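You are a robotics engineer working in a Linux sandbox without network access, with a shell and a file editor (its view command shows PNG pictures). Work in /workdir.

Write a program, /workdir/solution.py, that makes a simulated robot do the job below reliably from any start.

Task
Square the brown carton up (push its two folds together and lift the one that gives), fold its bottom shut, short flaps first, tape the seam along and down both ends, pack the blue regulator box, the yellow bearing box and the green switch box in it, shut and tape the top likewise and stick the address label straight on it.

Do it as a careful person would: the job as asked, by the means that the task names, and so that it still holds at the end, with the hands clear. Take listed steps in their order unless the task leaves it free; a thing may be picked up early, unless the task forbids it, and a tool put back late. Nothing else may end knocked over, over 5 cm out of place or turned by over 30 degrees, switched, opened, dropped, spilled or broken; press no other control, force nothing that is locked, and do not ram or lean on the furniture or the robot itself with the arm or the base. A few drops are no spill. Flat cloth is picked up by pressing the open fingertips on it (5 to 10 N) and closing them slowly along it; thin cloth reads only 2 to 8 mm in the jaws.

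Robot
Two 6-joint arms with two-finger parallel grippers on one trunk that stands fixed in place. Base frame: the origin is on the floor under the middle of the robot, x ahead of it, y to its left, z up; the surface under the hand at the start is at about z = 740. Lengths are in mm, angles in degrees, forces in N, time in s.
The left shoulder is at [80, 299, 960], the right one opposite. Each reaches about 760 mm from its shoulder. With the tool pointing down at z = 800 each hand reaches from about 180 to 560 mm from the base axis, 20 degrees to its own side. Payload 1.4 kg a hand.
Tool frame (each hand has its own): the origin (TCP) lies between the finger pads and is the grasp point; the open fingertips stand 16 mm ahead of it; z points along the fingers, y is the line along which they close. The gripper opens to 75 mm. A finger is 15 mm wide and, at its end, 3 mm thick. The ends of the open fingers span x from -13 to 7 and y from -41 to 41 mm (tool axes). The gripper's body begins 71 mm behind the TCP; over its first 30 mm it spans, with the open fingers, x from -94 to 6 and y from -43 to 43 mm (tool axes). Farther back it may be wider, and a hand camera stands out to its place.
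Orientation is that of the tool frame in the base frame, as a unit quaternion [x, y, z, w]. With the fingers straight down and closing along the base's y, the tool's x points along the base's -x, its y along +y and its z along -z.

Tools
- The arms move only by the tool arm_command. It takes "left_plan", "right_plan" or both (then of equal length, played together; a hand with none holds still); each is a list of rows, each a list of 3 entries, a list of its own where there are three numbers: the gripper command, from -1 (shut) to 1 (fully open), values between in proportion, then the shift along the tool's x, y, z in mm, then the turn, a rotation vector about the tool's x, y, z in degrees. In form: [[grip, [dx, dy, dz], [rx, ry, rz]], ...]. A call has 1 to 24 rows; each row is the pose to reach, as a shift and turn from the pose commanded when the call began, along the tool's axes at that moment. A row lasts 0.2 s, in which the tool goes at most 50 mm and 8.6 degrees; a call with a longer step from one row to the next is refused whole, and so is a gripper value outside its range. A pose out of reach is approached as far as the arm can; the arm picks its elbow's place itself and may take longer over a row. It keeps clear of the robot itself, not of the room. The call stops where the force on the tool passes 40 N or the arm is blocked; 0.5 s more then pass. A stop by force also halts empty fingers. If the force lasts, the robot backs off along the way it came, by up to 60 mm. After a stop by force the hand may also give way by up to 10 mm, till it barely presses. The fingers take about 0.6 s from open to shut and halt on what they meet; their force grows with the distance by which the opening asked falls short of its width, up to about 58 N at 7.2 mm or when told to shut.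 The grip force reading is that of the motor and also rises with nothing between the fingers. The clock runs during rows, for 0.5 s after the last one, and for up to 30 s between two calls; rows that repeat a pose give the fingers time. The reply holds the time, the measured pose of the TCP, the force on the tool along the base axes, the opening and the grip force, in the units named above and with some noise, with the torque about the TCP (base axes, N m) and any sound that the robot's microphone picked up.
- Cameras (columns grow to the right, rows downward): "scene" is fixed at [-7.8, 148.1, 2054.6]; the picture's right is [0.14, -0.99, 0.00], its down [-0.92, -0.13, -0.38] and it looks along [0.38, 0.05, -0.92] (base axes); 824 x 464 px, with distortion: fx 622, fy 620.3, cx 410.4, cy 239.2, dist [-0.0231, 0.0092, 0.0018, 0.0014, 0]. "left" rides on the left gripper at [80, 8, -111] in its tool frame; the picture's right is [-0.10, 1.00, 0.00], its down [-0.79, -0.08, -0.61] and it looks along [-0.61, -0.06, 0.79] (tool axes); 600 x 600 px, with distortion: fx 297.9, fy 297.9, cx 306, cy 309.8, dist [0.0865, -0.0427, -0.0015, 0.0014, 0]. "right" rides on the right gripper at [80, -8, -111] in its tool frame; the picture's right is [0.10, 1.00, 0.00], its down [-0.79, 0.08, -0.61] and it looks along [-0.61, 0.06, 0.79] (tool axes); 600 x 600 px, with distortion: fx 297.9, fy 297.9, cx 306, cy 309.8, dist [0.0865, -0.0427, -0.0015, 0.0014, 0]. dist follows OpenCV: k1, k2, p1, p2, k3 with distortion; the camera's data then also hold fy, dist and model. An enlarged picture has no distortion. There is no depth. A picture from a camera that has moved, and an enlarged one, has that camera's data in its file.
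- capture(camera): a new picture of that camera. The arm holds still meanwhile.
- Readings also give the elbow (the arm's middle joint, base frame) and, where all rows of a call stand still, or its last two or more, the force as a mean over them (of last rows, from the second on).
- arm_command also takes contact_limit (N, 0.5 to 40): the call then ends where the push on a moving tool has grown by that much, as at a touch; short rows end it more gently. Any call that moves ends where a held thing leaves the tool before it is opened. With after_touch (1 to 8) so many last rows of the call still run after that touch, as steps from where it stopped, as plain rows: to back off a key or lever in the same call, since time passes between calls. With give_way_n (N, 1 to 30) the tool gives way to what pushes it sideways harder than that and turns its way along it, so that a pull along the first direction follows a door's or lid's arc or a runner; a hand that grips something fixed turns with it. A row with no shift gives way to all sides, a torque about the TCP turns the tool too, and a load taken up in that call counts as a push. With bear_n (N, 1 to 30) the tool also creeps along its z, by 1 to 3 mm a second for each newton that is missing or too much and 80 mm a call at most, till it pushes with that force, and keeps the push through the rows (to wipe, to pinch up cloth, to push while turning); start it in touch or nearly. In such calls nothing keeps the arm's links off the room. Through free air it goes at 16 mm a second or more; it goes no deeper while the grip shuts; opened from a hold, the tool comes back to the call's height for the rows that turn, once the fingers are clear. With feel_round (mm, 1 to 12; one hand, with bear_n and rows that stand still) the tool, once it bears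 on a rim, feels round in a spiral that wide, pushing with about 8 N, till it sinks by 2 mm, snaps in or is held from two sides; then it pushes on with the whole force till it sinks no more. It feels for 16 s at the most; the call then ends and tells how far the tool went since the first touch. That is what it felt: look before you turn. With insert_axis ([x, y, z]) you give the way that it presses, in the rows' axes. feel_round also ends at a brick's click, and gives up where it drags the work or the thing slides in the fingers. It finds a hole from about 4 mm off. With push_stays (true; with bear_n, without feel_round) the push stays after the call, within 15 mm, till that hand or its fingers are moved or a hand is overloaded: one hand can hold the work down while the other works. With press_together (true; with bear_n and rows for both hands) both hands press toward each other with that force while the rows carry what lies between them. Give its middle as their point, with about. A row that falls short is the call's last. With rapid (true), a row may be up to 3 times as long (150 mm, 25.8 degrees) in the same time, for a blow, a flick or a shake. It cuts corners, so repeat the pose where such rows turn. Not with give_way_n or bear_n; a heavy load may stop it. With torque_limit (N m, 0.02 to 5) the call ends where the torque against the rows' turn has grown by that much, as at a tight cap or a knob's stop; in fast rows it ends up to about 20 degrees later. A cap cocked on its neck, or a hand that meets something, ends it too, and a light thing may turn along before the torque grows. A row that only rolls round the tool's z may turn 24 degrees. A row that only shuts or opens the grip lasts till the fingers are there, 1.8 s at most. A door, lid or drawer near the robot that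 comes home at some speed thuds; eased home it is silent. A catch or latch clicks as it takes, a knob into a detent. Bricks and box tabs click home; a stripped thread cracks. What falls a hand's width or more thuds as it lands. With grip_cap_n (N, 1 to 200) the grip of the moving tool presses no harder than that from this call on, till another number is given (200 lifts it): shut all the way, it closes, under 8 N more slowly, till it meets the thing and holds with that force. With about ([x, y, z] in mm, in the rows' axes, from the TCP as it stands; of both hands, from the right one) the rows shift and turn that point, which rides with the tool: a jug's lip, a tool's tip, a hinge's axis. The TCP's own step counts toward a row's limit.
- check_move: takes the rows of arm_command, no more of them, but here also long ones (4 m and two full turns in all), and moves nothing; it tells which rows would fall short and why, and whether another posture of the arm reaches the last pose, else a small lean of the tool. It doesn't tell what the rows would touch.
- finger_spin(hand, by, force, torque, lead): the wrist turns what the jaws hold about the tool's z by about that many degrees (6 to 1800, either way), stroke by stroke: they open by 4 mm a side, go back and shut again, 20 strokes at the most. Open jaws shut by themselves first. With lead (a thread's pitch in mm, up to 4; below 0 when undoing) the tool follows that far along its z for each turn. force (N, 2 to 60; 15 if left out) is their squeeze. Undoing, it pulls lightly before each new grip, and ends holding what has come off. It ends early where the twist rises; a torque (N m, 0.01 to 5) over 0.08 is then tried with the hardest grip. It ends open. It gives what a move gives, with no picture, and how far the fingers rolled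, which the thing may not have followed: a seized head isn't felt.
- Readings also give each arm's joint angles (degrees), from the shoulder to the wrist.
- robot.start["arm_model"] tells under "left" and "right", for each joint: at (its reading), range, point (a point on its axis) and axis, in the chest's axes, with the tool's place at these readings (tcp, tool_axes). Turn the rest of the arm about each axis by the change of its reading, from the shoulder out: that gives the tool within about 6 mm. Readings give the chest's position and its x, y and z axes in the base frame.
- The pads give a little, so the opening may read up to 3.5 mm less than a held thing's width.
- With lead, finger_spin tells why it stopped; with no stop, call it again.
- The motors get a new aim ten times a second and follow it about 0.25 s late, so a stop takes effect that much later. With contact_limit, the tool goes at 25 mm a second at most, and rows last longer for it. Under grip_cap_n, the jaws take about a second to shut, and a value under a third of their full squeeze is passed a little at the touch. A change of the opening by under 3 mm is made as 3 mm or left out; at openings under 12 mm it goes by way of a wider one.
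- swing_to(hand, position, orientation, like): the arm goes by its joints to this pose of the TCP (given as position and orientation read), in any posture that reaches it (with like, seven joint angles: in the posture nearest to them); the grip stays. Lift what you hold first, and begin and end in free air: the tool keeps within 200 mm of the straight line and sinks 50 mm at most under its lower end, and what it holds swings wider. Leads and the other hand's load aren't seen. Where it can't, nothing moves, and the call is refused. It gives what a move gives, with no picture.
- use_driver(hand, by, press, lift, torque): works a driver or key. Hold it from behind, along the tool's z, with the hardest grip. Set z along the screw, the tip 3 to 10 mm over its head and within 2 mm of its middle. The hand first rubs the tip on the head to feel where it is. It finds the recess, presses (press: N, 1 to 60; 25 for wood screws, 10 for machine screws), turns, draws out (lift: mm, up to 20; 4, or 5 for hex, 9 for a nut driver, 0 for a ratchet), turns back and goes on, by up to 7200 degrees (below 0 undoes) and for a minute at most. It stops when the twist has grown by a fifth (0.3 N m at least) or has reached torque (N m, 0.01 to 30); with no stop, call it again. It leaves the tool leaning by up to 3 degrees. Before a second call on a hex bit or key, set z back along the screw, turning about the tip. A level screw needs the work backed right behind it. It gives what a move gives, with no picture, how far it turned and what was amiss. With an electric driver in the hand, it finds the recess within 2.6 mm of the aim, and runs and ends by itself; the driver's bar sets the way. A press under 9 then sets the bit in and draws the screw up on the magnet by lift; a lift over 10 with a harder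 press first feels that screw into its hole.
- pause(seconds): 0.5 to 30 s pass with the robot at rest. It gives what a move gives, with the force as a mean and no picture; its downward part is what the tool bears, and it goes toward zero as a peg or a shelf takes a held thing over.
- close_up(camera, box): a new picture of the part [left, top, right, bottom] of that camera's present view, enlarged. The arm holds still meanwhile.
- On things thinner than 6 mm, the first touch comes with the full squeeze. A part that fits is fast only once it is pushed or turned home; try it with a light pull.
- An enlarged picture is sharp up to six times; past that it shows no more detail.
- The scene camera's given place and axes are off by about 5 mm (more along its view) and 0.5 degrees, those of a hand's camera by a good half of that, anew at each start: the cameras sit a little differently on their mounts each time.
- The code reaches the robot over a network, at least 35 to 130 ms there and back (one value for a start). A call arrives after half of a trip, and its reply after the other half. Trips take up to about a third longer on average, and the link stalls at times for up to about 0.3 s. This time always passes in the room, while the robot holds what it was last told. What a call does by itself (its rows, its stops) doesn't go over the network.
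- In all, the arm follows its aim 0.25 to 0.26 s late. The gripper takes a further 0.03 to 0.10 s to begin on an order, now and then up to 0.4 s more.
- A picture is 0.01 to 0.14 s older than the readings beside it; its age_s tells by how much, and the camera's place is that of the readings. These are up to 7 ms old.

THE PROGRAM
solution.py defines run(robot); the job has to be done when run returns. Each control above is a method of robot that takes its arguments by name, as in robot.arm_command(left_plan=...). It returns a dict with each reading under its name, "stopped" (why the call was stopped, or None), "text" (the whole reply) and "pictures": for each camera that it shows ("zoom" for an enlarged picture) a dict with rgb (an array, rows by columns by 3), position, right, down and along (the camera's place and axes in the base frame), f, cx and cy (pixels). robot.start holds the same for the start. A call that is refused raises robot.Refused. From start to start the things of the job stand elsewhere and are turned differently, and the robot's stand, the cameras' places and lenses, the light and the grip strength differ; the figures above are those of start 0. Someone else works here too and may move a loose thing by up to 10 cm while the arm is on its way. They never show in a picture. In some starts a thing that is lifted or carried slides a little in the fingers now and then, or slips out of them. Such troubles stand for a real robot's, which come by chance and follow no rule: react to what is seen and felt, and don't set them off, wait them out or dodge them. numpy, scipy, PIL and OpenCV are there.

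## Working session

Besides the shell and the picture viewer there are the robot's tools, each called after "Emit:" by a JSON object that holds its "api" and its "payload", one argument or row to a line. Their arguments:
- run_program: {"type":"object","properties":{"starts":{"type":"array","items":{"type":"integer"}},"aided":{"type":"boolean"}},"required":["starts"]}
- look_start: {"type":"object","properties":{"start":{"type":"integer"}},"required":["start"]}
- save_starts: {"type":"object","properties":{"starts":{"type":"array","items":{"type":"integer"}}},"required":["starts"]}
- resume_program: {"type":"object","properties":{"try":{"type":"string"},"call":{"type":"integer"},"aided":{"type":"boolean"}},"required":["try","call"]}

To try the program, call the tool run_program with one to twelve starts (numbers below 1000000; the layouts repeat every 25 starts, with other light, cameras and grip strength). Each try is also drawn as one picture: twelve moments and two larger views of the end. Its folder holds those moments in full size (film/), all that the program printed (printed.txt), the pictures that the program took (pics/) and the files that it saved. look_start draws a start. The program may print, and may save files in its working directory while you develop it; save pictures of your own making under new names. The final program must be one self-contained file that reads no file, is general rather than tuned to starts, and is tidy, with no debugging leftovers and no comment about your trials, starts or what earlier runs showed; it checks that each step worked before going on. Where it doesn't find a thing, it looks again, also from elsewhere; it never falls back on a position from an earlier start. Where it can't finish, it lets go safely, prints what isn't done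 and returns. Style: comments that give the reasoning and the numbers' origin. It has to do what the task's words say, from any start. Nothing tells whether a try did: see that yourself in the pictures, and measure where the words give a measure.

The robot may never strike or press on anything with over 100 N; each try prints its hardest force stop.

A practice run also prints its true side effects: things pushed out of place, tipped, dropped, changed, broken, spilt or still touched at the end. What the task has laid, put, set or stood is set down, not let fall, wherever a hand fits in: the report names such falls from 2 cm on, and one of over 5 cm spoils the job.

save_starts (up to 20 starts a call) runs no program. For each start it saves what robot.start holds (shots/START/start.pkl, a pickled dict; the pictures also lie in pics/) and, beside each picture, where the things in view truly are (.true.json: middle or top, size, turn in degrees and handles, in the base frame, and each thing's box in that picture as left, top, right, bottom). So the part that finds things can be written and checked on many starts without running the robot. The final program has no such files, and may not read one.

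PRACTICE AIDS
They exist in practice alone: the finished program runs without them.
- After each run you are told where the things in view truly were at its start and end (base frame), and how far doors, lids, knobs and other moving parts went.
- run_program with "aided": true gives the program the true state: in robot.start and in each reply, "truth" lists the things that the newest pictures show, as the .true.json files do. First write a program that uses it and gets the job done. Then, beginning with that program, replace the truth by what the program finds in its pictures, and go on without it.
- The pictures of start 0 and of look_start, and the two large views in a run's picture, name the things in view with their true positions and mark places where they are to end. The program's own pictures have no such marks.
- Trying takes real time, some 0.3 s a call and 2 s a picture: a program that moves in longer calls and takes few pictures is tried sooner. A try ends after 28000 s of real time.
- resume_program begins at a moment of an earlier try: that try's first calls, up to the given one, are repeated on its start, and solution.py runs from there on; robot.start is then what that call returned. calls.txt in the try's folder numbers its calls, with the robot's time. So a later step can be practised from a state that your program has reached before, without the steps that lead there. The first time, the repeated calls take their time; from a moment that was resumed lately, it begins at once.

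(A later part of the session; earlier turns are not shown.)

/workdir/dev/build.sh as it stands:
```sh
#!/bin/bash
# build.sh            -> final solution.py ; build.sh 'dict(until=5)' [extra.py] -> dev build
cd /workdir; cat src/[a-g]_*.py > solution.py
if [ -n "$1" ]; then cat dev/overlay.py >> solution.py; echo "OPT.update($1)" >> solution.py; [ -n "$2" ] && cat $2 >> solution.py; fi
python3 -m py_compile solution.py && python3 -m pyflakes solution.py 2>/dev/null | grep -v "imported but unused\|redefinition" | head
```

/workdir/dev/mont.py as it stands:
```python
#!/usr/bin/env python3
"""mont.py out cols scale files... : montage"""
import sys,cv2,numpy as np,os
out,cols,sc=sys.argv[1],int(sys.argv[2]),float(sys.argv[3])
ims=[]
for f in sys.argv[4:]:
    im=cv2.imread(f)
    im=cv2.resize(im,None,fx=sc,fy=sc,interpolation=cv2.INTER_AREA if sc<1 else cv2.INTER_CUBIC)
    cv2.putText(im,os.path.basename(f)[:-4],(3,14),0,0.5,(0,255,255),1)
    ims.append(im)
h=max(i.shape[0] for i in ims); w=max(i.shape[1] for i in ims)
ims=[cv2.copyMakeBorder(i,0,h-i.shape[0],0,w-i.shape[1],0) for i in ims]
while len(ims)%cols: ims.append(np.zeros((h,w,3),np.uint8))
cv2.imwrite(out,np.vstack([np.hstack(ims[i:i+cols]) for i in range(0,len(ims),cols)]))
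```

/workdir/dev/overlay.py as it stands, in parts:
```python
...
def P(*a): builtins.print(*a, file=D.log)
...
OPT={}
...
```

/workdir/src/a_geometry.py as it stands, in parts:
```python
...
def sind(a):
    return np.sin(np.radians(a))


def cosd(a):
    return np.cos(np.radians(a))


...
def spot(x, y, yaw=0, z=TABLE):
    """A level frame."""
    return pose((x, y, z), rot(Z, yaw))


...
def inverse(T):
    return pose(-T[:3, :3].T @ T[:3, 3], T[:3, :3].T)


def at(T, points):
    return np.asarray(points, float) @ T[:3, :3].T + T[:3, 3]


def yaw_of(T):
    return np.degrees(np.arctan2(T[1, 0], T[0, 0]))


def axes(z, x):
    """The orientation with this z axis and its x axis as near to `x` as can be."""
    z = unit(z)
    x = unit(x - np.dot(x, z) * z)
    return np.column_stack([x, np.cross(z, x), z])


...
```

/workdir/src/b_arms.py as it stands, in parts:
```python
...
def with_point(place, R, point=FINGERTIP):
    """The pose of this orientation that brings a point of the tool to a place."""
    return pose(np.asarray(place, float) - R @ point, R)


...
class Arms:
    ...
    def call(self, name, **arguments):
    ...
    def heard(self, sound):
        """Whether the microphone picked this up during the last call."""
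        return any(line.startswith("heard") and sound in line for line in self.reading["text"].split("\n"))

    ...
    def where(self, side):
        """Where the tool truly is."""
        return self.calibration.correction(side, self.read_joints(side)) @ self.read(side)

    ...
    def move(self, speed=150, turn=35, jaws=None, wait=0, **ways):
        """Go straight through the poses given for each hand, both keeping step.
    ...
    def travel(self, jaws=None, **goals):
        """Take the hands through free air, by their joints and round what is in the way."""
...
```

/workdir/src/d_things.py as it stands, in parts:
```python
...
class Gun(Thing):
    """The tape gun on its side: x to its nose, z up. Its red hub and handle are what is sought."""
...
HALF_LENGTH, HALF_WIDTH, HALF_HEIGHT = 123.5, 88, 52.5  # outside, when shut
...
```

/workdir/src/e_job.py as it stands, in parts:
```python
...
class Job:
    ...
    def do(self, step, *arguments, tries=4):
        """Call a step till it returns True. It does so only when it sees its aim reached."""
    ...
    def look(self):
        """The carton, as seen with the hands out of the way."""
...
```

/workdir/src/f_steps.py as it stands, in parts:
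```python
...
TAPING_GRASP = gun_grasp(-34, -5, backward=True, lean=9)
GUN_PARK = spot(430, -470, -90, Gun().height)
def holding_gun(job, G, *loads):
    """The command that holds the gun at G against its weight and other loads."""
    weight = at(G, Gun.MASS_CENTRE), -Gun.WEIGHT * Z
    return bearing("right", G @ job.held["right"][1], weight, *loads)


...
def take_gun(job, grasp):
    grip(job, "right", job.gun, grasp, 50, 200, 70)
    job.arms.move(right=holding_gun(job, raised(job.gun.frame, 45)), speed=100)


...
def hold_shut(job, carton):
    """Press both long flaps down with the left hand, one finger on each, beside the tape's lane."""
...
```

Emit:
{"api": "resume_program", "payload": {
  "try": "073_start13",
  "call": 293,
  "aided": true
}}

```text
start 13: the program ran to its end; ended at 602 s after 42 calls; force stops 0; side effects: carton back bottom is still touched; carton front bottom is still touched; tape gun is still touched; picture: runs/075_start13/film.png
truly, at the start (base frame, mm): brown carton middle [454.0, 168.0, 742.0], turned -81.0 degrees; blue regulator box middle [299.0, 330.0, 760.0], turned -7.0 degrees; brown carton inside top [410.0, 161.0, 828.0], turned -81.0 degrees; yellow bearing box middle [342.0, 458.0, 755.0], turned -66.0 degrees; green switch box middle [424.0, 339.0, 757.0], turned -6.0 degrees; address label middle [725.0, -47.0, 815.0], turned -98.0 degrees; brown carton back bottom flap middle [388.0, -15.0, 752.0], turned to 0.0 degrees (shut 90.0, open 0.0); brown carton right bottom flap middle [397.0, -49.0, 745.0], turned to -0.0 degrees (shut 90.0, open 0.0); brown carton left bottom flap middle [360.0, 188.0, 749.0], turned to 0.0 degrees (shut 90.0, open 0.0); brown carton front bottom flap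 middle [361.0, 153.0, 742.0], turned to 0.0 degrees (shut 90.0, open 0.0); brown carton left wall middle [449.0, 203.0, 749.0], turned to 2.0 degrees (shut 90.0, open 0.0); brown carton back wall middle [481.0, 0.0, 752.0], turned to 178.0 degrees (shut 90.0, open 0.0); brown carton right wall middle [486.0, -35.0, 745.0], turned to 2.0 degrees (shut 90.0, open 0.0); brown carton left top flap middle [537.0, 217.0, 749.0], turned to 0.0 degrees (shut 90.0, open 0.0); red tape gun middle [409.0, -246.0, 769.0], turned 5.0 degrees; brown carton front top flap middle [547.0, 182.0, 742.0], turned to 0.0 degrees (shut 90.0, open 0.0)
truly, at the end (base frame, mm): brown carton middle [349.0, -79.0, 876.0], turned -73.0 degrees; blue regulator box middle [299.0, 330.0, 760.0], turned -7.0 degrees; brown carton inside top [432.0, -54.0, 921.0], turned -73.0 degrees; yellow bearing box middle [342.0, 458.0, 755.0], turned -66.0 degrees; green switch box middle [424.0, 339.0, 757.0], turned -6.0 degrees; address label middle [725.0, -47.0, 815.0], turned -98.0 degrees; brown carton left bottom flap middle [410.0, 20.0, 921.0], turned to 93.1 degrees (shut 90.0, open 0.0); red tape gun middle [476.0, -265.0, 1035.0], turned 108.0 degrees; brown carton left wall middle [398.0, 62.0, 876.0], turned to 89.4 degrees (shut 90.0, open 0.0); brown carton front bottom flap middle [391.0, -67.0, 927.0], turned to 90.4 degrees (shut 90.0, open 0.0); brown carton back bottom flap middle [475.0, -43.0, 927.0], turned to 90.4 degrees (shut 90.0, open 0.0); brown carton back wall middle [516.0, -31.0, 876.0], turned to 90.6 degrees (shut 90.0, open 0.0); brown carton right bottom flap middle [456.0, -130.0, 921.0], turned to 92.3 degrees (shut 90.0, open 0.0); brown carton left top flap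 middle [398.0, 62.0, 786.0], turned to 0.0 degrees (shut 90.0, open 0.0); brown carton front top flap middle [350.0, -79.0, 783.0], turned to 1.1 degrees (shut 90.0, open 0.0); brown carton right wall middle [468.0, -172.0, 876.0], turned to 89.4 degrees (shut 90.0, open 0.0)
truly, parts that move: brown carton back bottom flap turns from 90 (shut) to 0 (open) degrees: 0 at the start, 0 to 90.4 on the way, 90.4 at the end; brown carton right bottom flap turns from 90 (shut) to 0 (open) degrees: -0 at the start, -0 to 92.3 on the way, 92.3 at the end; brown carton left bottom flap turns from 90 (shut) to 0 (open) degrees: 0 at the start, 0 to 93.1 on the way, 93.1 at the end; brown carton front bottom flap turns from 90 (shut) to 0 (open) degrees: 0 at the start, 0 to 90.4 on the way, 90.4 at the end; brown carton left wall turns from 90 (shut) to 0 (open) degrees: 2 at the start, 2 to 89.4 on the way, 89.4 at the end; brown carton back wall turns from 90 (shut) to 0 (open) degrees: 178 at the start, 90.6 to 178 on the way, 90.6 at the end; brown carton right wall turns from 90 (shut) to 0 (open) degrees: 2 at the start, 2 to 89.4 on the way, 89.4 at the end; brown carton left top flap turns from 90 (shut) to 0 (open) degrees: 0 at the start, 0 to 0 on the way, 0 at the end
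```

```bash
cd /workdir && tail -22 runs/075_start13/log.txt | cut -c1-420; python3 dev/mont.py tmp/m.png 4 0.6 runs/075_start13/spy0*.jpg runs/075_start13/spyr*.jpg; ls runs/075_start13/film
```

```text
    colour tape 0.0
    colour tape 0.94
    colour tape 0.0
  tape [False, np.True_, False]
STEP 299 t=561 [13] move_gun  #0
  see 300 Gun#0 s s=0.89 [ 430.9 -465.6  -90.7] (0.3s) TRUE [445.0, -464.0, 769.0] yaw-89 tilt0 (old)
  see 304 Carton#0 slr s=0.78 [425.  -60.6  15.7  90.1  90.   89.9  90.   90. ] (0.9s) TRUE mid[433.5 -54.5 876. ] front[350.0, -79.0, 876.0] tilt90 yaw-73 in[433.0, -54.0, 921.0] 17 bbf=90 fbf=90 lbf=93 rbf=92 bw=91 lw=89 rw=89
  see 312 Carton#0 slr s=0.65 [419.8 -61.4  13.1  88.8  90.2  90.   90.   90. ] (2.0s) TRUE mid[433.5 -54.5 876. ] front[350.0, -79.0, 876.0] tilt90 yaw-73 in[433.0, -54.0, 921.0] 17 bbf=90 fbf=90 lbf=93 rbf=92 bw=91 lw=89 rw=89
  see 316 Gun#0 slr s=0.81 [ 429.8 -467.4  -89.5] (0.6s) TRUE [445.0, -464.0, 769.0] yaw-89 tilt0
    322 1618 roller [   3.  -177.7   22.2] G [ 479.8 -309.9 1079.1] axes in S [[0.01, 0.0, -1.0], [0.2, -0.98, -0.0], [-0.98, -0.2, -0.01]]
       {'name': 'brown carton inside', 'top': [432.0, -54.0, 921.0], 'size': [228.0, 158.0], 'yaw': -73.0}
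       {'name': 'red tape gun', 'centre': [488.0, -307.0, 1077.0], 'size': [307.0, 125.0, 58.0], 'yaw': 106.0, 'tilt': 90, 'foot_top_z': [913.0, 1240.0], 'handles': [[489.0, -310.0, 1172.0]]}
    325 1621 roller [   4.  -162.4  -55.8] G [ 475.6 -295.4 1000.9] axes in S [[0.02, 0.0, -1.0], [0.2, -0.98, 0.0], [-0.98, -0.2, -0.02]]
       {'name': 'brown carton inside', 'top': [432.0, -54.0, 921.0], 'size': [228.0, 158.0], 'yaw': -73.0}
       {'name': 'red tape gun', 'centre': [484.0, -292.0, 999.0], 'size': [307.0, 125.0, 58.0], 'yaw': 102.0, 'tilt': 91, 'foot_top_z': [836.0, 1163.0], 'handles': [[484.0, -295.0, 1094.0]]}
    328 1622 roller [   2.5 -131.3  -61. ] G [ 470.3 -266.7  994.6] axes in S [[0.01, 0.02, -1.0], [0.22, -0.98, -0.02], [-0.98, -0.22, -0.01]]
       {'name': 'brown carton inside', 'top': [432.0, -54.0, 921.0], 'size': [228.0, 158.0], 'yaw': -73.0}
       {'name': 'red tape gun', 'centre': [479.0, -266.0, 992.0], 'size': [307.0, 125.0, 58.0], 'yaw': 105.0, 'tilt': 90, 'foot_top_z': [829.0, 1156.0], 'handles': [[480.0, -269.0, 1087.0]]}
    331 1624 roller [  -0.4 -129.4  -18.7] G [ 468.1 -264.6 1037.3] axes in S [[-0.01, 0.01, -1.0], [0.21, -0.98, -0.01], [-0.98, -0.21, 0.0]]
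       {'name': 'brown carton inside', 'top': [432.0, -54.0, 921.0], 'size': [228.0, 158.0], 'yaw': -73.0}
       {'name': 'red tape gun', 'centre': [476.0, -265.0, 1035.0], 'size': [307.0, 125.0, 58.0], 'yaw': 108.0, 'tilt': 89, 'foot_top_z': [872.0, 1198.0], 'handles': [[478.0, -267.0, 1130.0]]}
STOPPED
00_551s.png
01_551s.png
02_551s.png
03_582s.png
04_582s.png
05_582s.png
06_582s.png
07_582s.png
08_582s.png
09_602s.png
10_602s.png
11_602s.png
```

View /workdir/tmp/m.png

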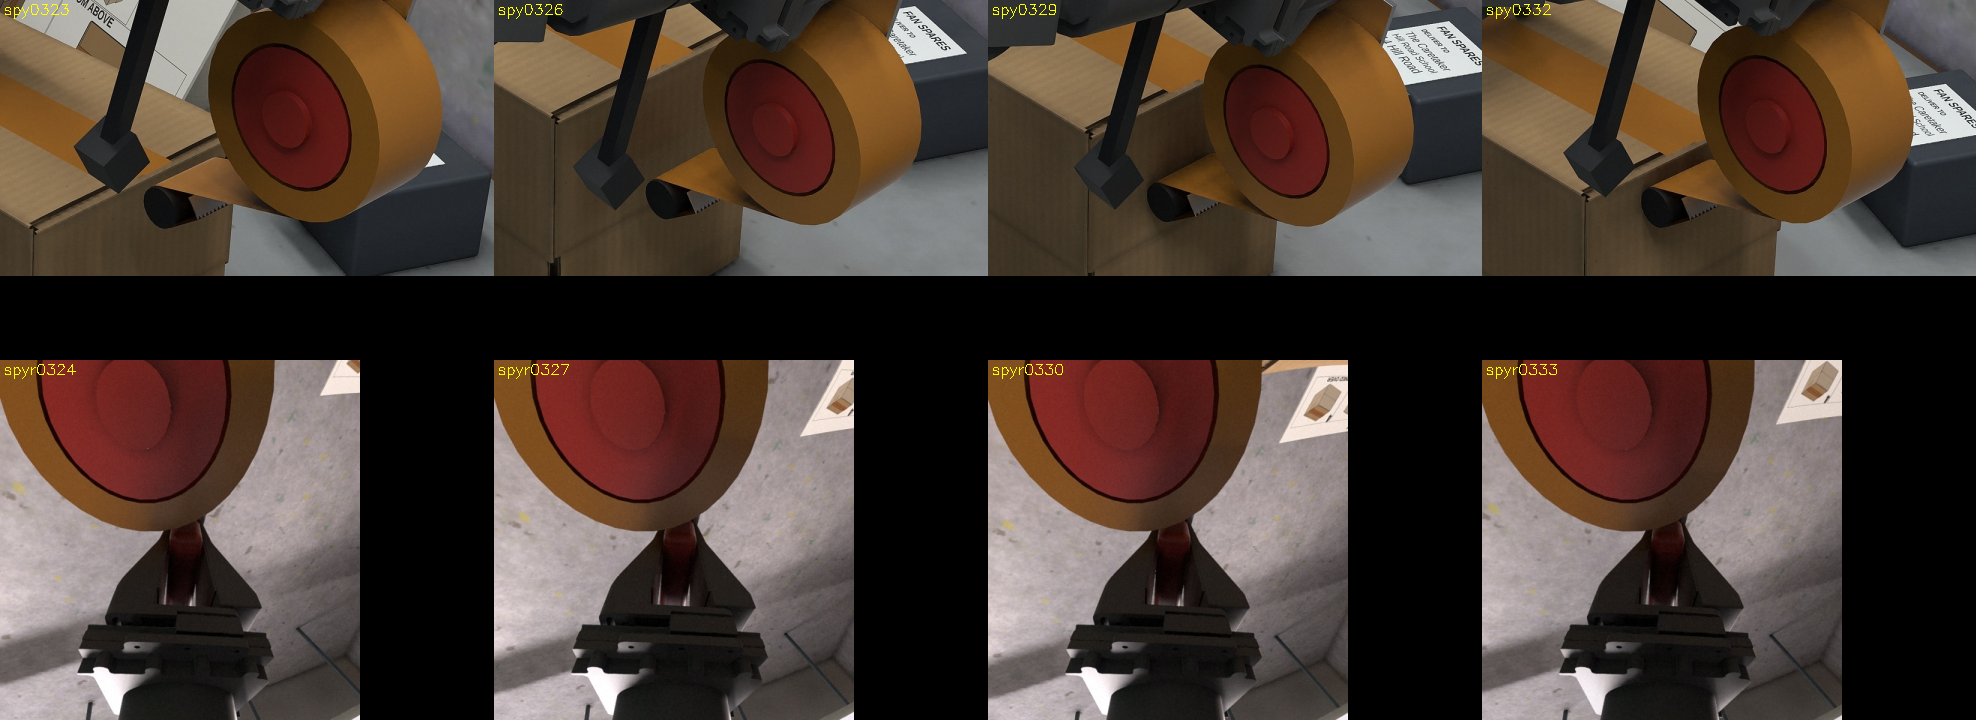

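```bash
cd /workdir && for s in 073_start1 073_start16 073_start13 074_start13; do echo == $s; grep -E 'see .* Carton|  tape |run_gun:(1595|1618) ' runs/$s/log.txt | awk '/run_gun/{print a; print b} /  tape /{print} /see/{a=b;b=$0}' | cut -c1-190; done; python3 dev/mont.py tmp/m.png 1 1 runs/075_start13/v0304.jpg runs/075_start13/v0312.jpg
```

```text
== 073_start1
  tape [False, False, False]
  see 268 Carton#0 slr s=0.91 [425.8 -53.8  16.   90.9  52.6  50.9  90.   92. ] (0.8s) TRUE mid[433. -43. 876.] front[350.0, -68.0, 876.0] tilt90 yaw-73 in[433.0, -43.0, 921.0] 17 bbf=50 fbf
  see 278 Carton#0 slr s=0.90 [422.8 -54.   16.3  89.9  90.1  90.   90.   90. ] (0.7s) TRUE mid[432. -43. 876.] front[349.0, -68.0, 876.0] tilt90 yaw-73 in[432.0, -42.0, 921.0] 17 bbf=90 fbf
  tape [np.True_, np.True_, False]
  see 366 Carton#0 slr s=0.88 [426.8 -53.9  16.7  90.5  88.6  89.   90.   90. ] (0.8s) TRUE mid[434. -43. 876.] front[517.0, -17.0, 876.0] tilt90 yaw108 in[434.0, -43.0, 921.0] 18 bbf=90 fbf
  see 374 Carton#0 slr s=0.80 [422.7 -53.6  16.9  89.9  89.9  89.9  90.   90. ] (0.7s) TRUE mid[433. -43. 876.] front[516.0, -17.0, 876.0] tilt90 yaw108 in[433.0, -43.0, 921.0] 18 bbf=90 fbf
  tape [np.True_, np.True_, np.True_]
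== 073_start16
  tape [False, np.False_, False]
  see 254 Carton#0 slr s=0.82 [423.6 -51.   15.9  91.9  54.4  51.9  84.4  96.3] (0.7s) TRUE mid[423.5 -62.  876. ] front[339.0, -83.0, 876.0] tilt90 yaw-76 in[423.0, -62.0, 921.0] 14 bbf=51 
  see 264 Carton#0 slr s=0.69 [421.7 -54.   16.9  89.3  90.3  90.   90.   90. ] (2.0s) TRUE mid[423. -62. 876.] front[339.0, -83.0, 876.0] tilt90 yaw-76 in[423.0, -62.0, 921.0] 14 bbf=90 fbf
  tape [np.True_, np.True_, False]
  see 352 Carton#0 slr s=0.75 [423.  -51.9  17.6  91.6  89.7  89.4  90.   90. ] (2.0s) TRUE mid[423.  -62.5 876. ] front[507.0, -39.0, 876.0] tilt90 yaw106 in[423.0, -62.0, 921.0] 16 bbf=90 
  see 360 Carton#0 slr s=0.70 [421.  -54.   18.6  89.2  90.3  90.   90.   90. ] (2.0s) TRUE mid[422.5 -62.5 876. ] front[506.0, -39.0, 876.0] tilt90 yaw106 in[422.0, -62.0, 921.0] 16 bbf=90 
  tape [np.True_, np.True_, np.True_]
== 073_start13
  tape [False, False, False]
  see 254 Carton#0 slr s=0.81 [425.1 -52.9  15.2  90.9  52.5  52.2  87.6  80.4] (0.7s) TRUE mid[433. -46. 876.] front[349.0, -69.0, 876.0] tilt90 yaw-74 in[433.0, -45.0, 921.0] 16 bbf=51 fbf
  see 264 Carton#0 slr s=0.70 [421.  -54.6  14.1  90.2  90.3  90.2  90.   90. ] (2.0s) TRUE mid[433.5 -46.  876. ] front[350.0, -69.0, 876.0] tilt90 yaw-74 in[433.0, -45.0, 921.0] 16 bbf=90 
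  tape [False, np.True_, False]
  see 303 Carton#0 slr s=0.78 [425.  -61.5  15.7  90.4  90.1  89.9  90.   90. ] (0.7s) TRUE mid[433.5 -54.5 876. ] front[350.0, -79.0, 876.0] tilt90 yaw-73 in[433.0, -54.0, 921.0] 17 bbf=90 
  see 311 Carton#0 slr s=0.70 [420.9 -63.5  15.2  90.2  90.1  89.9  90.   90. ] (1.7s) TRUE mid[433.5 -54.5 876. ] front[350.0, -79.0, 876.0] tilt90 yaw-73 in[433.0, -54.0, 921.0] 17 bbf=90 
  tape [False, np.True_, False]
  see 366 Carton#0 slr s=0.77 [425.1 -55.1  16.6  90.4  89.8  89.7  90.   90. ] (0.7s) TRUE mid[434.  -47.5 876. ] front[351.0, -73.0, 876.0] tilt90 yaw-72 in[433.0, -47.0, 921.0] 18 bbf=90 
  see 374 Carton#0 slr s=0.71 [421.7 -57.1  16.1  90.1  90.   89.8  90.   90. ] (1.5s) TRUE mid[433.5 -47.5 876. ] front[350.0, -73.0, 876.0] tilt90 yaw-72 in[433.0, -47.0, 921.0] 18 bbf=90 
  tape [False, np.True_, False]
  see 413 Carton#0 slr s=0.79 [424.2 -63.7  17.5  90.5  89.7  89.6  90.   90. ] (0.8s) TRUE mid[432.5 -56.5 876. ] front[350.0, -83.0, 876.0] tilt90 yaw-72 in[432.0, -56.0, 921.0] 18 bbf=90 
  see 421 Carton#0 slr s=0.64 [419.8 -65.4  17.   90.2  90.1  89.9  90.   90. ] (1.9s) TRUE mid[432.5 -57.  876. ] front[350.0, -84.0, 876.0] tilt90 yaw-72 in[432.0, -56.0, 921.0] 18 bbf=90 
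  tape [False, np.True_, False]
  see 476 Carton#0 slr s=0.79 [427.  -54.8  16.7  90.7  89.7  89.6  90.   90. ] (0.6s) TRUE mid[435.5 -47.5 876. ] front[352.0, -73.0, 876.0] tilt90 yaw-72 in[435.0, -47.0, 921.0] 18 bbf=90 
  see 484 Carton#0 slr s=0.71 [422.9 -56.4  16.2  90.2  90.1  89.9  90.   90. ] (1.8s) TRUE mid[435.  -47.5 876. ] front[352.0, -73.0, 876.0] tilt90 yaw-72 in[435.0, -47.0, 921.0] 18 bbf=90 
== 074_start13
  tape [False, np.True_, False]
  see 304 Carton#0 slr s=0.79 [425.  -60.8  15.8  90.2  90.   89.9  90.   90. ] (0.7s) TRUE mid[433.5 -54.5 876. ] front[350.0, -79.0, 876.0] tilt90 yaw-73 in[433.0, -54.0, 921.0] 17 bbf=90 
  see 312 Carton#0 slr s=0.65 [419.8 -62.   13.3  89.1  90.3  90.1  90.   90. ] (2.0s) TRUE mid[433.5 -54.5 876. ] front[350.0, -79.0, 876.0] tilt90 yaw-73 in[433.0, -54.0, 921.0] 17 bbf=90 
  tape [False, np.True_, False]
  see 370 Carton#0 slr s=0.80 [426.4 -54.5  16.1  90.1  90.   89.7  90.   90. ] (0.8s) TRUE mid[435.  -48.5 876. ] front[352.0, -73.0, 876.0] tilt90 yaw-73 in[435.0, -48.0, 921.0] 17 bbf=90 
  see 378 Carton#0 slr s=0.66 [423.4 -56.3  14.4  89.2  90.3  89.9  90.   90. ] (1.8s) TRUE mid[435.  -48.5 876. ] front[352.0, -73.0, 876.0] tilt90 yaw-73 in[435.0, -48.0, 921.0] 17 bbf=90 
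  tape [False, np.True_, np.False_]
  see 420 Carton#0 slr s=0.80 [427.7 -57.5  16.2  90.1  90.   89.7  90.   90. ] (0.8s) TRUE mid[436.5 -51.5 876. ] front[353.0, -76.0, 876.0] tilt90 yaw-73 in[436.0, -51.0, 921.0] 17 bbf=90 
  see 428 Carton#0 slr s=0.62 [422.6 -58.4  13.9  88.9  90.3  90.1  90.   90. ] (1.9s) TRUE mid[436.  -51.5 876. ] front[353.0, -76.0, 876.0] tilt90 yaw-73 in[436.0, -51.0, 921.0] 17 bbf=90 
  tape [False, np.True_, np.False_]
  see 470 Carton#0 slr s=0.80 [427.8 -64.9  16.6  90.3  90.   89.9  90.   90. ] (0.8s) TRUE mid[436.  -58.5 876. ] front[353.0, -84.0, 876.0] tilt90 yaw-73 in[436.0, -58.0, 921.0] 17 bbf=90 
  see 478 Carton#0 slr s=0.58 [423.  -67.7  15.3  90.1  90.3  90.1  90.   90. ] (2.1s) TRUE mid[436.  -58.5 876. ] front[353.0, -84.0, 876.0] tilt90 yaw-73 in[436.0, -58.0, 921.0] 17 bbf=90 
  tape [False, np.True_, False]
  see 536 Carton#0 slr s=0.78 [426.  -55.7  16.9  90.3  89.8  89.6  90.   90. ] (0.8s) TRUE mid[435. -49. 876.] front[352.0, -75.0, 876.0] tilt90 yaw-72 in[434.0, -48.0, 921.0] 18 bbf=90 fbf
  see 544 Carton#0 slr s=0.60 [422.2 -57.3  15.6  89.7  90.3  90.1  90.   90. ] (2.0s) TRUE mid[434.5 -49.  876. ] front[352.0, -75.0, 876.0] tilt90 yaw-72 in[434.0, -48.0, 921.0] 18 bbf=90 
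```

View /workdir/tmp/m.png

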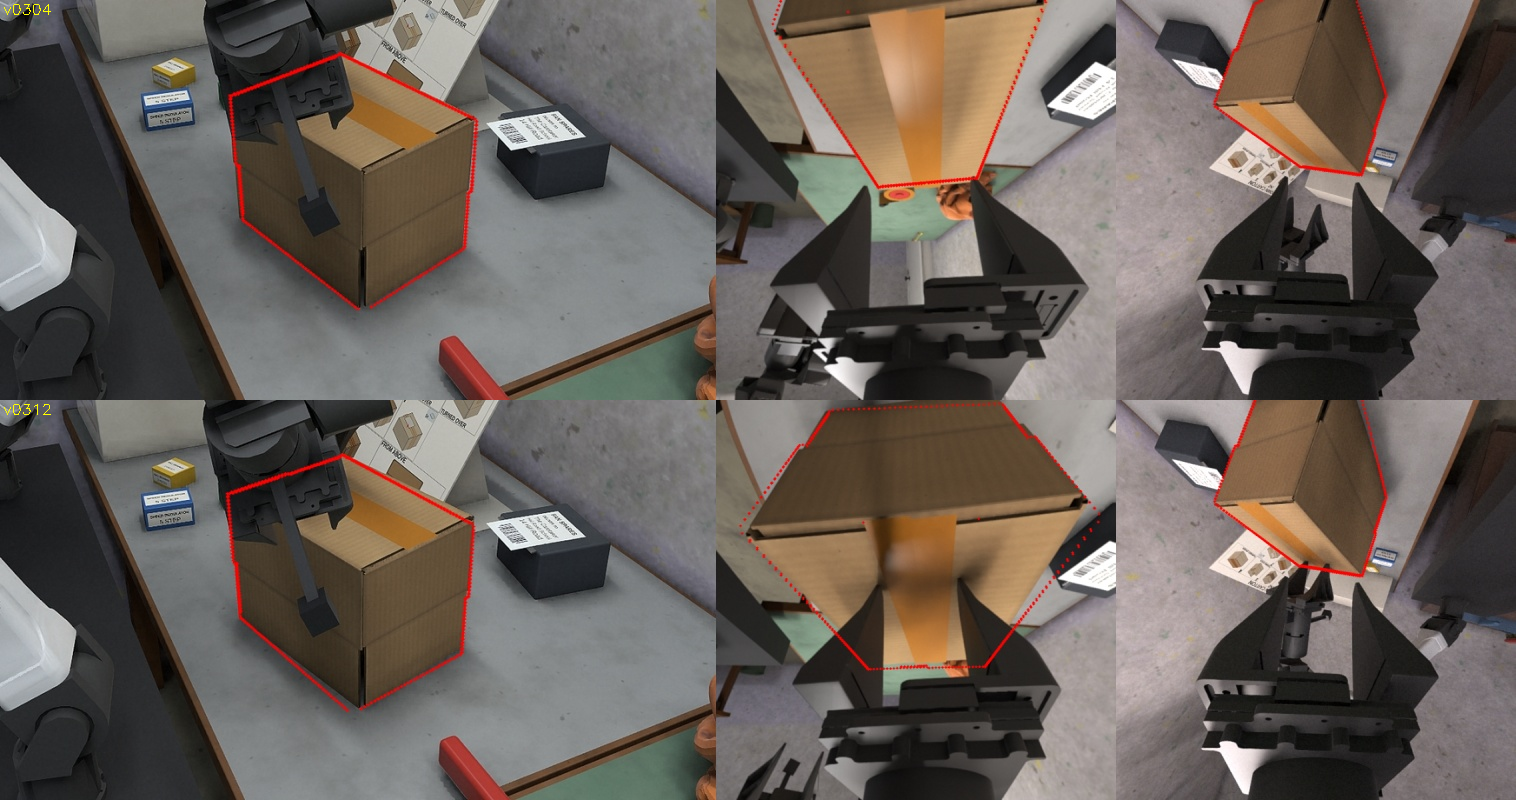

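```bash
cd /workdir && cat src/c_vision.py
```

```text
# ---------------------------------------------------------------------------- pictures

class Calibration:
    """How far the cameras' given places and the joints' readings are off.

    Each camera has a shift and a turn, and each arm six joint offsets. The spreads are those of
    the robot's description: 5 mm and 0.5 degrees for the scene camera, a good half of that for
    a hand's, and a few degrees at the tool.
    """

    SLOTS = {"scene": np.arange(6), "left": np.arange(6, 18), "right": np.arange(18, 30)}
    SPREAD = np.array([6] * 3 + [0.5] * 3 + ([4] * 3 + [0.3] * 3 + [1.5] * 3 + [2] * 3) * 2)

    def __init__(self):
        self.values = np.zeros(30)
        self.certainty = np.diag(1 / self.SPREAD ** 2)  # the inverse of the covariance
        self.grey = {}  # the table's colour in each camera

    def offsets(self, side):
        return self.values[self.SLOTS[side][6:]]

    def correction(self, side, q, offsets=None):
        """The motion that takes the tool from where it is read to where it is."""
        offsets = self.offsets(side) if offsets is None else offsets
        return tool_at(side, q + offsets) @ inverse(tool_at(side, q))


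def unglared(value, light, usual):
    """The glossy things pale where they mirror the lamp; they grow as much brighter than usual."""
    return value * np.clip(light / usual, 1, 2)


# Colours by a = ln(R / B) and b = ln(G / sqrt(R B)), both less the table's, and by brightness as
# a share of the table's. a and b hardly change with light or shade. Measured (a, b): board
# (0.55, 0.06), tape (1.05, 0.12), wooden furniture (0.5, -0.04), red (0.95, -0.38),
# yellow (1.1, 0.37), green (-0.12, 0.4), blue (-0.85, 0). Each ramp lies between neighbours.
COLOURS = {
    "board": lambda a, b, light: ramp(a, 0.14, 0.42) * ramp(abs(b - 0.11 * a), 0.085, 0.05),
    "tape": lambda a, b, light: ramp(a, 0.7, 0.9) * ramp(abs(b - 0.11 * a), 0.14, 0.09),
    "red": lambda a, b, light: ramp(unglared(-b, light, 0.6), 0.12, 0.26) * ramp(a, 0.1, 0.25),
    "yellow": lambda a, b, light: ramp(b - 0.11 * a, 0.05, 0.14) * ramp(a, 0.25, 0.55),
    "green": lambda a, b, light: ramp(unglared(b, light, 0.6), 0.1, 0.28) * ramp(a, 0.3, 0.1),
    "blue": lambda a, b, light: ramp(unglared(-a, light, 0.6), 0.2, 0.55),
    "pale": lambda a, b, light: ramp(light, 0.5, 0.95) * ramp(abs(a), 0.42, 0.14),
}


def sample(image, pixels):
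    """Values between pixels; nan outside the picture."""
    grid = np.nan_to_num(pixels, nan=-9).astype(np.float32).reshape(-1, pixels.shape[-2], 2)
    values = cv2.remap(image, grid, None, cv2.INTER_LINEAR, borderValue=(np.nan,) * 3)
    return values.reshape(pixels.shape[:-1] + image.shape[2:])


class View:
    """One picture, with its camera's data and with the robot's own parts marked as hidden."""

    def __init__(self, camera, picture, arms):
        self.camera, self.calibration = camera, arms.calibration
        self.rgb = picture["rgb"]
        self.given = pose(picture["position"],
                          np.column_stack([picture[k] for k in ("right", "down", "along")]))
        self.focal = np.array([picture["f"], picture.get("fy", picture["f"])])
        self.centre = np.array([picture["cx"], picture["cy"]])
        self.lens = picture.get("dist", np.zeros(5))
        self.maps = {}
        if camera in SIDES:
            self.joints, self.tool = arms.read_joints(camera), arms.read(camera)
        balls = both(lambda side: arms.balls(side, arms.true_joints(side)))
        fingers = np.zeros((0, 4))
        if camera in SIDES:
            fingers = moved_balls(arms.where(camera), hand_balls(arms.opening(camera)))
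            balls[camera] = arm_balls(camera, arms.true_joints(camera))
        self.hidden = self.covered_by(np.vstack(list(balls.values())))
        self.behind_fingers = self.covered_by(fingers)

    def place(self, values=None):
        """The camera's true pose, by the calibration or by other values for it."""
        values = self.calibration.values if values is None else values
        mine = values[Calibration.SLOTS[self.camera]]
        if self.camera == "scene":
            return pose(self.given[:3, 3] + mine[:3], rot_by(mine[3:]) @ self.given[:3, :3])
        return (self.calibration.correction(self.camera, self.joints, mine[6:])
                @ self.given @ pose(mine[:3], rot_by(mine[3:6])))

    def project(self, points, place=None):
        local = at(inverse(self.place() if place is None else place), points)
        x, y = np.moveaxis(local[..., :2] / np.maximum(local[..., 2:], 1), -1, 0)
        k1, k2, p1, p2, k3 = self.lens
        # Past the picture's corners (r2 = 2.2) the lens polynomial folds back.
        r2 = np.where(x * x + y * y < 2.2, x * x + y * y, np.nan)
        k = 1 + r2 * (k1 + r2 * (k2 + r2 * k3))
        bent = [x * k + 2 * p1 * x * y + p2 * (r2 + 2 * x * x),
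                y * k + 2 * p2 * x * y + p1 * (r2 + 2 * y * y)]
        return np.stack(bent, -1) * self.focal + self.centre

    def rays(self):
        """The directions of every sixth pixel, which is fine enough for masks."""
        rows, columns = self.rgb.shape[:2]
        v, u = np.mgrid[3:rows:6, 3:columns:6]
        flat = (np.stack([u, v], -1) - self.centre) / self.focal
        return unit(np.dstack([flat, np.ones(u.shape)])) @ self.place()[:3, :3].T

    def covered_by(self, balls):
        """The mask of the rays that meet any of the balls, grown by 5 mm."""
        centres = balls[:, :3] - self.place()[:3, 3]
        along = self.rays() @ centres.T
        hit = (along > 0) & ((centres ** 2).sum(1) - along ** 2 < (balls[:, 3] + 5) ** 2)
        return hit.any(-1).astype(np.uint8)

    def hide_behind(self, T, half, height):
        """Also mark the rays that meet a block before they have come down to this height."""
        eye, rays = self.place()[:3, 3], self.rays()
        ends = (np.array([-half, half])[:, None, None] - at(inverse(T), eye)) / (rays @ T[:3, :3])
        enters, leaves = ends.min(0).max(-1), ends.max(0).min(-1)
        self.hidden |= (0 < enters) & (enters < leaves) & (eye[2] + enters * rays[..., 2] > height)

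    def full_size(self, mask):
        return cv2.resize(mask, self.rgb.shape[1::-1], interpolation=cv2.INTER_NEAREST) > 0

    def table_colour(self):
        """The median of the brighter, greyer pixels on the table ahead of the robot."""
        x, y = np.mgrid[330:680:10, -300:500:10]
        image = self.rgb.astype(np.float32)
        image[self.full_size(self.hidden | self.behind_fingers)] = np.nan
        seen = sample(image, self.project(np.dstack([x, y, np.full(x.shape, TABLE)])))
        seen = seen[np.isfinite(seen).all(-1)] + 4
        if len(seen) < 100:
            raise Setback(f"the {self.camera} camera does not see the table")
        seen = seen[seen.mean(1) > 0.6 * np.percentile(seen.mean(1), 75)]
        warmth = np.log(seen[:, 0] / seen[:, 2])
        return np.median(seen[abs(warmth - np.percentile(warmth, 20)) < 0.12], axis=0)

    def map(self, colour):
        """Per pixel: how much it is of this colour (nan where hidden), and its brightness."""
        if colour not in self.maps:
            if self.camera not in self.calibration.grey:
                self.calibration.grey[self.camera] = self.table_colour()
            grey = self.calibration.grey[self.camera].astype(np.float32)
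            even = (cv2.GaussianBlur(self.rgb.astype(np.float32), (0, 0), 0.7) + 4) / grey
            r, g, b = cv2.split(np.log(even))
            light = even.mean(-1)
            # The green share is the noisier of the two.
            share = COLOURS[colour](r - b, cv2.GaussianBlur(g - (r + b) / 2, (0, 0), 1), light)
            # The balls are too coarse for the camera's own fingers; those are dark and grey.
            dull = cv2.GaussianBlur((light < 0.55) * (np.hypot(r - b, r - g) < 0.33) * 1.0,
                                    (0, 0), 1.5) > 0.4
            share[self.full_size(self.hidden) | dull & self.full_size(self.behind_fingers)] = np.nan
            self.maps = {colour: np.dstack([share, light]).astype(np.float32)}
        return self.maps[colour]


def fingertips(views):
    """The pixels of one hand's two open fingertips, each with the point that it shows.

    They tie the camera to the fingers. The brightest of several pictures has only them dark.
    """
    view = views[0]
    light = cv2.GaussianBlur(np.max([v.rgb.mean(-1) for v in views], axis=0), (0, 0), 0.6)
    found = []
    for tip in ((5, 39.5, 16), (5, -39.5, 16)):
        u, v = view.project(at(view.tool, tip), view.given).astype(int)
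        window = light[v - 25:v + 35, u - 30:u + 30]
        bright, dark = np.median(window[:10]), np.percentile(window, 10)
        parts = cv2.connectedComponents((window < (bright + dark) / 2).astype(np.uint8))[1]
        if bright > 1.8 * dark and parts[-1].any():
            rows, columns = np.nonzero(parts == np.bincount(parts[-1])[1:].argmax() + 1)
            top = rows.min()
            if top > 3:
                found.append((tip, (u - 30 + columns[rows <= top + 2].mean(), v - 25.5 + top)))
    return found


# ---------------------------------------------------------------------------- fitting outlines
# A model gives its flat faces, as an array (faces, 4 corners, 3), for a vector of values whose
# first three are x, y and yaw.

def edge_points(faces, spacing):
    """Points along the faces' edges, as the numbers of two corners and the share between them."""
    first = np.arange(faces.size // 3)
    second = first // 4 * 4 + (first + 1) % 4
    corners = faces.reshape(-1, 3)
    counts = np.maximum(norm(corners[first] - corners[second]) // spacing, 1).astype(int)
    share = np.concatenate([(np.arange(n) + 0.5) / n for n in counts])
    return np.repeat(first, counts), np.repeat(second, counts), share[:, None]


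def outline(faces, a, b, share, eye, focal):
    """Which edge points lie on the outline as seen from `eye`, and the way out from each."""
    corners = faces.reshape(-1, 3)
    rays = corners[a] * (1 - share) + corners[b] * share - eye
    across = unit(np.cross(rays, corners[b] - corners[a])) * norm(rays)[:, None] / focal
    sides = np.cross(faces - eye, np.roll(faces, -1, axis=1) - eye)
    sides *= np.sign(np.einsum("fk,fk->f", sides[:, 0], faces[:, 2] - eye))[:, None, None]

    def covered(pixels):
        return (np.einsum("nk,fek->nfe", rays + pixels * across, sides) > 0).all(2).any(1)

    # Slivers and slits a few pixels wide are lost in the blur.
    near, far = [np.array([covered(-px), covered(px)]) for px in (2, 6)]
    on = (near[0] != near[1]) & (near == far).all(0)
    return on, across * np.where(near[0], 1, -1)[:, None]


def find_edges(image, pixels, normals, reach):
    """How far out along each normal the colour ends; nan where it does not, and which were hidden."""
    steps = np.arange(-reach - 5, reach + 6)
    lines = sample(image, pixels[:, None] + steps[:, None] * normals[:, None])
    share, light = lines[..., 0], lines[..., 1]
    n = 2 * reach + 1
    fall = sum(share[:, 5 - k:5 - k + n] - share[:, 5 + k:5 + k + n] for k in (2, 3, 4)) / 3
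    fall = np.nan_to_num(fall, nan=-1)
    best = (fall - 0.3 * np.abs(steps[5:-5]) / max(reach, 8)).argmax(1)
    row, window = np.arange(len(best))[:, None], best[:, None] + np.arange(1, 10)
    share, light = share[row, window], light[row, window]
    # Against a dark ground the colour bleeds outward, so brightness has a say in the last pixel.
    inside = np.minimum(share / np.maximum(share[:, :3].max(1), 0.3)[:, None], 1)
    inside *= ramp(light / light[:, :3].min(1)[:, None], 0.3, 0.8)
    first = inside[:, :4].argmax(1)
    offset = steps[best + 1] - 0.5 + first + (inside * (np.arange(9) >= first[:, None])).sum(1)
    hidden = np.isnan(lines[:, reach:reach + 11, 0]).any(1)
    return np.where(fall[row[:, 0], best] > 0.5, offset, np.nan), hidden


def absorb(slopes, misses, weights, normals):
    """One view's normal equations. The whole view may be off by 1.5 pixels, which is allowed for."""
    A = np.c_[slopes, normals]
    H, g = A.T @ (A * weights[:, None]), A.T @ (misses * weights)
    K = H[:-2, -2:] @ np.linalg.inv(H[-2:, -2:] + np.eye(2) / 1.5 ** 2)
    return H[:-2, :-2] - K @ H[-2:, :-2], g[:-2] - K @ g[-2:]


def fit(model, guess, views, calibrate=False):
    """Move the model till its outline lies on the colour's edges, sought ever less far (mm).

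    Returns the share of the outline in sight that agrees, and the values. With `calibrate`, the
    calibration is fitted along with the model, and kept if the outline agrees. Till there is
    one, the views disagree by 20 mm, so it is always fitted along.
    """
    calibration = views[0].calibration
    n = len(guess)
    start = np.r_[guess, calibration.values]
    prior = np.zeros((n + 30, n + 30))
    prior[:n, :n], prior[n:, n:] = np.diag(1.0 / np.square(model.spread)), calibration.certainty
    tips = []
    for side in SIDES if calibrate else ():
        own = [view for view in views if view.camera == side]
        tips += [(own[0], *tip) for tip in fingertips(own)] if own else []
    loose = calibrate or not calibration.values.any()
    free = n + 30 if loose else n
    state = start.copy()
    nudges = np.eye(n + 30) * 0.05
    for reach in np.repeat((40, 25, 15, 8, 4, 3) if loose else (25, 15, 8, 4, 3), 2):
        faces = model.faces(state[:n])
        a, b, share = edge_points(faces, model.spacing)
        corners = np.array([faces] + [model.faces((state + d)[:n]) for d in nudges[:n]])
        corners = corners.reshape(n + 1, -1, 3)
        points = corners[:, a] * (1 - share) + corners[:, b] * share
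        H, g = prior.copy(), prior @ (start - state)
        agreeing = in_sight = 0
        for view in views:
            place = view.place(state[n:])
            on, outward = outline(faces, a, b, share, place[:3, 3], view.focal[0])
            on &= np.isfinite(view.project(points[0] + outward, place) + view.project(points[0], place))[:, 0]
            if not on.any():
                continue
            pixels = view.project(points[:, on], place)
            along = view.project(points[0, on] + unit(corners[0, b] - corners[0, a])[on], place)
            normals = unit(np.nan_to_num(along - pixels[0])[:, ::-1] * (1, -1))
            step = view.project(points[0, on] + outward[on], place) - pixels[0]
            normals *= np.sign((normals * step).sum(1))[:, None]
            per_mm = view.focal[0] / norm(points[0, on] - place[:3, 3])
            far = int(np.clip(reach * np.median(per_mm), 4, 60))
            misses, hidden = find_edges(view.map(model.colour), pixels[0], normals, far)
            agreeing += (np.abs(misses[~hidden]) < 1.5 + 2.5 * per_mm[~hidden]).sum()
            in_sight += (~hidden).sum()
            slopes = np.zeros((len(misses), n + 30))
            slopes[:, :n] = ((pixels[1:] - pixels[0]) * normals).sum(-1).T / 0.05
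            for i in n + Calibration.SLOTS[view.camera] if loose else ():
                moved = view.project(points[0, on], view.place((state + nudges[i])[n:]))
                slopes[:, i] = ((moved - pixels[0]) * normals).sum(-1) / 0.05
            good = np.isfinite(misses + slopes.sum(1))
            weights = 1 / (3 ** 2 * (1 + (misses[good] / (0.4 * far)) ** 2))
            view_H, view_g = absorb(slopes[good], misses[good], weights, normals[good])
            H, g = H + view_H, g + view_g
        for view, tip, pixel in tips:
            def seen(values):
                mount = values[Calibration.SLOTS[view.camera]]
                return view.project(at(view.tool, tip), view.given @ pose(mount[:3], rot_by(mount[3:6])))
            slopes = np.array([seen((state + d)[n:]) - seen(state[n:]) for d in nudges]) / 0.05
            H, g = H + slopes @ slopes.T, g + slopes @ (pixel - seen(state[n:]))
        state[:free] += np.linalg.solve(H[:free, :free], g[:free])
    # The few points added count against a fit that rests on very little.
    support = agreeing / (in_sight + 8)
    if calibrate and support >= model.enough:
        calibration.values = state[n:]
        calibration.certainty = H[n:, n:] - H[n:, :n] @ np.linalg.solve(H[:n, :n], H[:n, n:])
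    return support, state[:n]


def search(model, views, radius, turn):
    """The three best places for the model within a radius and a turn, by the colour it covers."""
    guess, step = model.values, model.spacing
    points, weights = model.probes(np.r_[0, 0, 0, guess[3:]])
    n, rim = int(radius // step), int(norm(points[:, :2]).max() // step) + 1
    grid = np.dstack(np.mgrid[-n - rim:n + rim + 1, -n - rim:n + rim + 1]) * step + guess[:2]
    heights = np.round(points[:, 2] / step) * step
    layers = {}
    for height in set(heights):
        plane = np.dstack([grid, np.full(grid.shape[:2], height)])
        seen = np.array([sample(view.map(model.colour), view.project(plane))[..., 0] for view in views])
        # The mean over the views; a place that none of them shows tells a little against.
        layers[height] = (np.nansum(seen, axis=0) + 0.03) / (np.isfinite(seen).sum(0) + 0.1)
    yaws = guess[2] + np.arange(-turn, turn + 1, 10)
    scores = np.zeros((len(yaws), 2 * n + 1, 2 * n + 1))
    for score, yaw in zip(scores, yaws):
        cells = np.round(at(spot(0, 0, yaw), points)[:, :2] / step).astype(int) + rim
        for (i, j), height, weight in zip(cells, heights, weights):
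            score += weight * layers[height][i:i + 2 * n + 1, j:j + 2 * n + 1]
    for _ in range(3):
        k, i, j = np.unravel_index(scores.argmax(), scores.shape)
        yield np.r_[grid[i + rim, j + rim], yaws[k], guess[3:]]
        scores[max(k - 2, 0):k + 3, max(i - 2, 0):i + 3, max(j - 2, 0):j + 3] = -np.inf


def locate(models, views, radius, turn):
    """The support, values and model of the best fit: where a model is expected, else round there."""
    def best(results):
        return max(results, key=lambda result: result[0])

    support, values, model = best((*fit(model, model.values, views), model) for model in models)
    searches = [(model, search(model, views, radius, turn)) for model in models]
    for _ in range(3):
        if support < model.plenty:
            results = [(*fit(model, next(places), views), model) for model, places in searches]
            support, values, model = best([(support, values, model)] + results)
    return support, values, model
```

```bash
cd /workdir
cat > tmp/spy.py <<'EOF'
def tape(job):
    job.do(move_gun, GUN_PARK)
    carton = job.look()
    hold_shut(job, carton)
    take_gun(job, TAPING_GRASP)
    S=carton.frame; arms=job.arms; seam=S[:3,1]; wall=-HALF_LENGTH-12
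    def roller_at(x,along, height, lean, push=0, down=0):
        place = at(S, (x, along, height))
        G = with_point(place, axes(np.cross(Z, seam), -sind(lean) * seam - cosd(lean) * Z), Gun.ROLLER)
        return holding_gun(job, G, (place, down * Z - push * seam))
    def roller(): return at(inverse(S) @ arms.where("right") @ inverse(TAPING_GRASP), Gun.ROLLER)
    def spy():
        r=arms.call('capture',camera='scene'); T={t['name']:t for t in r['truth']}
        g,c=T['red tape gun'],T['brown carton inside']; K=spot(*c['top'][:2],(c['yaw']+180)%180-90,927)
        P('   read',roller(),'true centre',at(inverse(K),np.array(g['centre'])),'handle',at(inverse(K),np.array(g['handles'][0])),'yaw',g['yaw']-90-yaw_of(K),'read centre',at(inverse(S),(arms.where("right") @ inverse(TAPING_GRASP))[:3,3]))
    arms.travel(right=roller_at(0,wall - 40, 20, -12))
    for x in OPT['xs']:
        arms.move(right=[roller_at(x,wall - 25, height, -12) for height in (-15, -65)], speed=80)
        arms.move(right=[roller_at(x,wall, -65, -12), roller_at(x,wall, -65, -12, 5)], speed=30)
        w = roller()[1]
        arms.move(right=[roller_at(x,w, height, -12, 6) for height in (-65, -15)], speed=40)
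        h=arms.heard('rip'); P('X',x,h); spy()
        if h: break
    raise Stop
EOF
dev/build.sh 'dict(strict=1,xs=(-9,-6,-3,0,3,6,9,12))' tmp/spy.py
```

```text
(no output)
```

Emit:
{"api": "resume_program", "payload": {
  "try": "073_start13",
  "call": 293,
  "aided": true
}}

```text
start 13: the program ran to its end; ended at 605 s after 36 calls; force stops 0; side effects: carton back bottom is still touched; carton front bottom is still touched; tape gun is still touched; picture: runs/076_start13/film.png
truly, at the start (base frame, mm): brown carton middle [454.0, 168.0, 742.0], turned -81.0 degrees; blue regulator box middle [299.0, 330.0, 760.0], turned -7.0 degrees; brown carton inside top [410.0, 161.0, 828.0], turned -81.0 degrees; yellow bearing box middle [342.0, 458.0, 755.0], turned -66.0 degrees; green switch box middle [424.0, 339.0, 757.0], turned -6.0 degrees; address label middle [725.0, -47.0, 815.0], turned -98.0 degrees; brown carton back bottom flap middle [388.0, -15.0, 752.0], turned to 0.0 degrees (shut 90.0, open 0.0); brown carton right bottom flap middle [397.0, -49.0, 745.0], turned to -0.0 degrees (shut 90.0, open 0.0); brown carton left bottom flap middle [360.0, 188.0, 749.0], turned to 0.0 degrees (shut 90.0, open 0.0); brown carton front bottom flap middle [361.0, 153.0, 742.0], turned to 0.0 degrees (shut 90.0, open 0.0); brown carton left wall middle [449.0, 203.0, 749.0], turned to 2.0 degrees (shut 90.0, open 0.0); brown carton back wall middle [481.0, 0.0, 752.0], turned to 178.0 degrees (shut 90.0, open 0.0); brown carton right wall middle [486.0, -35.0, 745.0], turned to 2.0 degrees (shut 90.0, open 0.0); brown carton left top flap middle [537.0, 217.0, 749.0], turned to 0.0 degrees (shut 90.0, open 0.0); red tape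 gun middle [409.0, -246.0, 769.0], turned 5.0 degrees; brown carton front top flap middle [547.0, 182.0, 742.0], turned to 0.0 degrees (shut 90.0, open 0.0)
truly, at the end (base frame, mm): brown carton middle [349.0, -79.0, 876.0], turned -73.0 degrees; blue regulator box middle [299.0, 330.0, 760.0], turned -7.0 degrees; brown carton inside top [432.0, -54.0, 921.0], turned -73.0 degrees; yellow bearing box middle [342.0, 458.0, 755.0], turned -66.0 degrees; green switch box middle [424.0, 339.0, 757.0], turned -6.0 degrees; address label middle [725.0, -47.0, 815.0], turned -98.0 degrees; brown carton left bottom flap middle [410.0, 20.0, 921.0], turned to 93.1 degrees (shut 90.0, open 0.0); red tape gun middle [484.0, -264.0, 1035.0], turned 109.0 degrees; brown carton left wall middle [398.0, 62.0, 876.0], turned to 89.4 degrees (shut 90.0, open 0.0); brown carton front bottom flap middle [391.0, -67.0, 927.0], turned to 90.4 degrees (shut 90.0, open 0.0); brown carton back bottom flap middle [475.0, -43.0, 927.0], turned to 90.4 degrees (shut 90.0, open 0.0); brown carton back wall middle [516.0, -31.0, 876.0], turned to 90.6 degrees (shut 90.0, open 0.0); brown carton right bottom flap middle [456.0, -130.0, 921.0], turned to 92.3 degrees (shut 90.0, open 0.0); brown carton left top flap middle [398.0, 62.0, 786.0], turned to 0.0 degrees (shut 90.0, open 0.0); brown carton front top flap middle [350.0, -79.0, 783.0], turned to 1.2 degrees (shut 90.0, open 0.0); brown carton right wall middle [468.0, -172.0, 876.0], turned to 89.4 degrees (shut 90.0, open 0.0)
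truly, parts that move: brown carton back bottom flap turns from 90 (shut) to 0 (open) degrees: 0 at the start, 0 to 90.4 on the way, 90.4 at the end; brown carton right bottom flap turns from 90 (shut) to 0 (open) degrees: -0 at the start, -0 to 92.3 on the way, 92.3 at the end; brown carton left bottom flap turns from 90 (shut) to 0 (open) degrees: 0 at the start, 0 to 93.1 on the way, 93.1 at the end; brown carton front bottom flap turns from 90 (shut) to 0 (open) degrees: 0 at the start, 0 to 90.4 on the way, 90.4 at the end; brown carton left wall turns from 90 (shut) to 0 (open) degrees: 2 at the start, 2 to 89.4 on the way, 89.4 at the end; brown carton back wall turns from 90 (shut) to 0 (open) degrees: 178 at the start, 90.6 to 178 on the way, 90.6 at the end; brown carton right wall turns from 90 (shut) to 0 (open) degrees: 2 at the start, 2 to 89.4 on the way, 89.4 at the end; brown carton left top flap turns from 90 (shut) to 0 (open) degrees: 0 at the start, 0 to 0 on the way, 0 at the end
```

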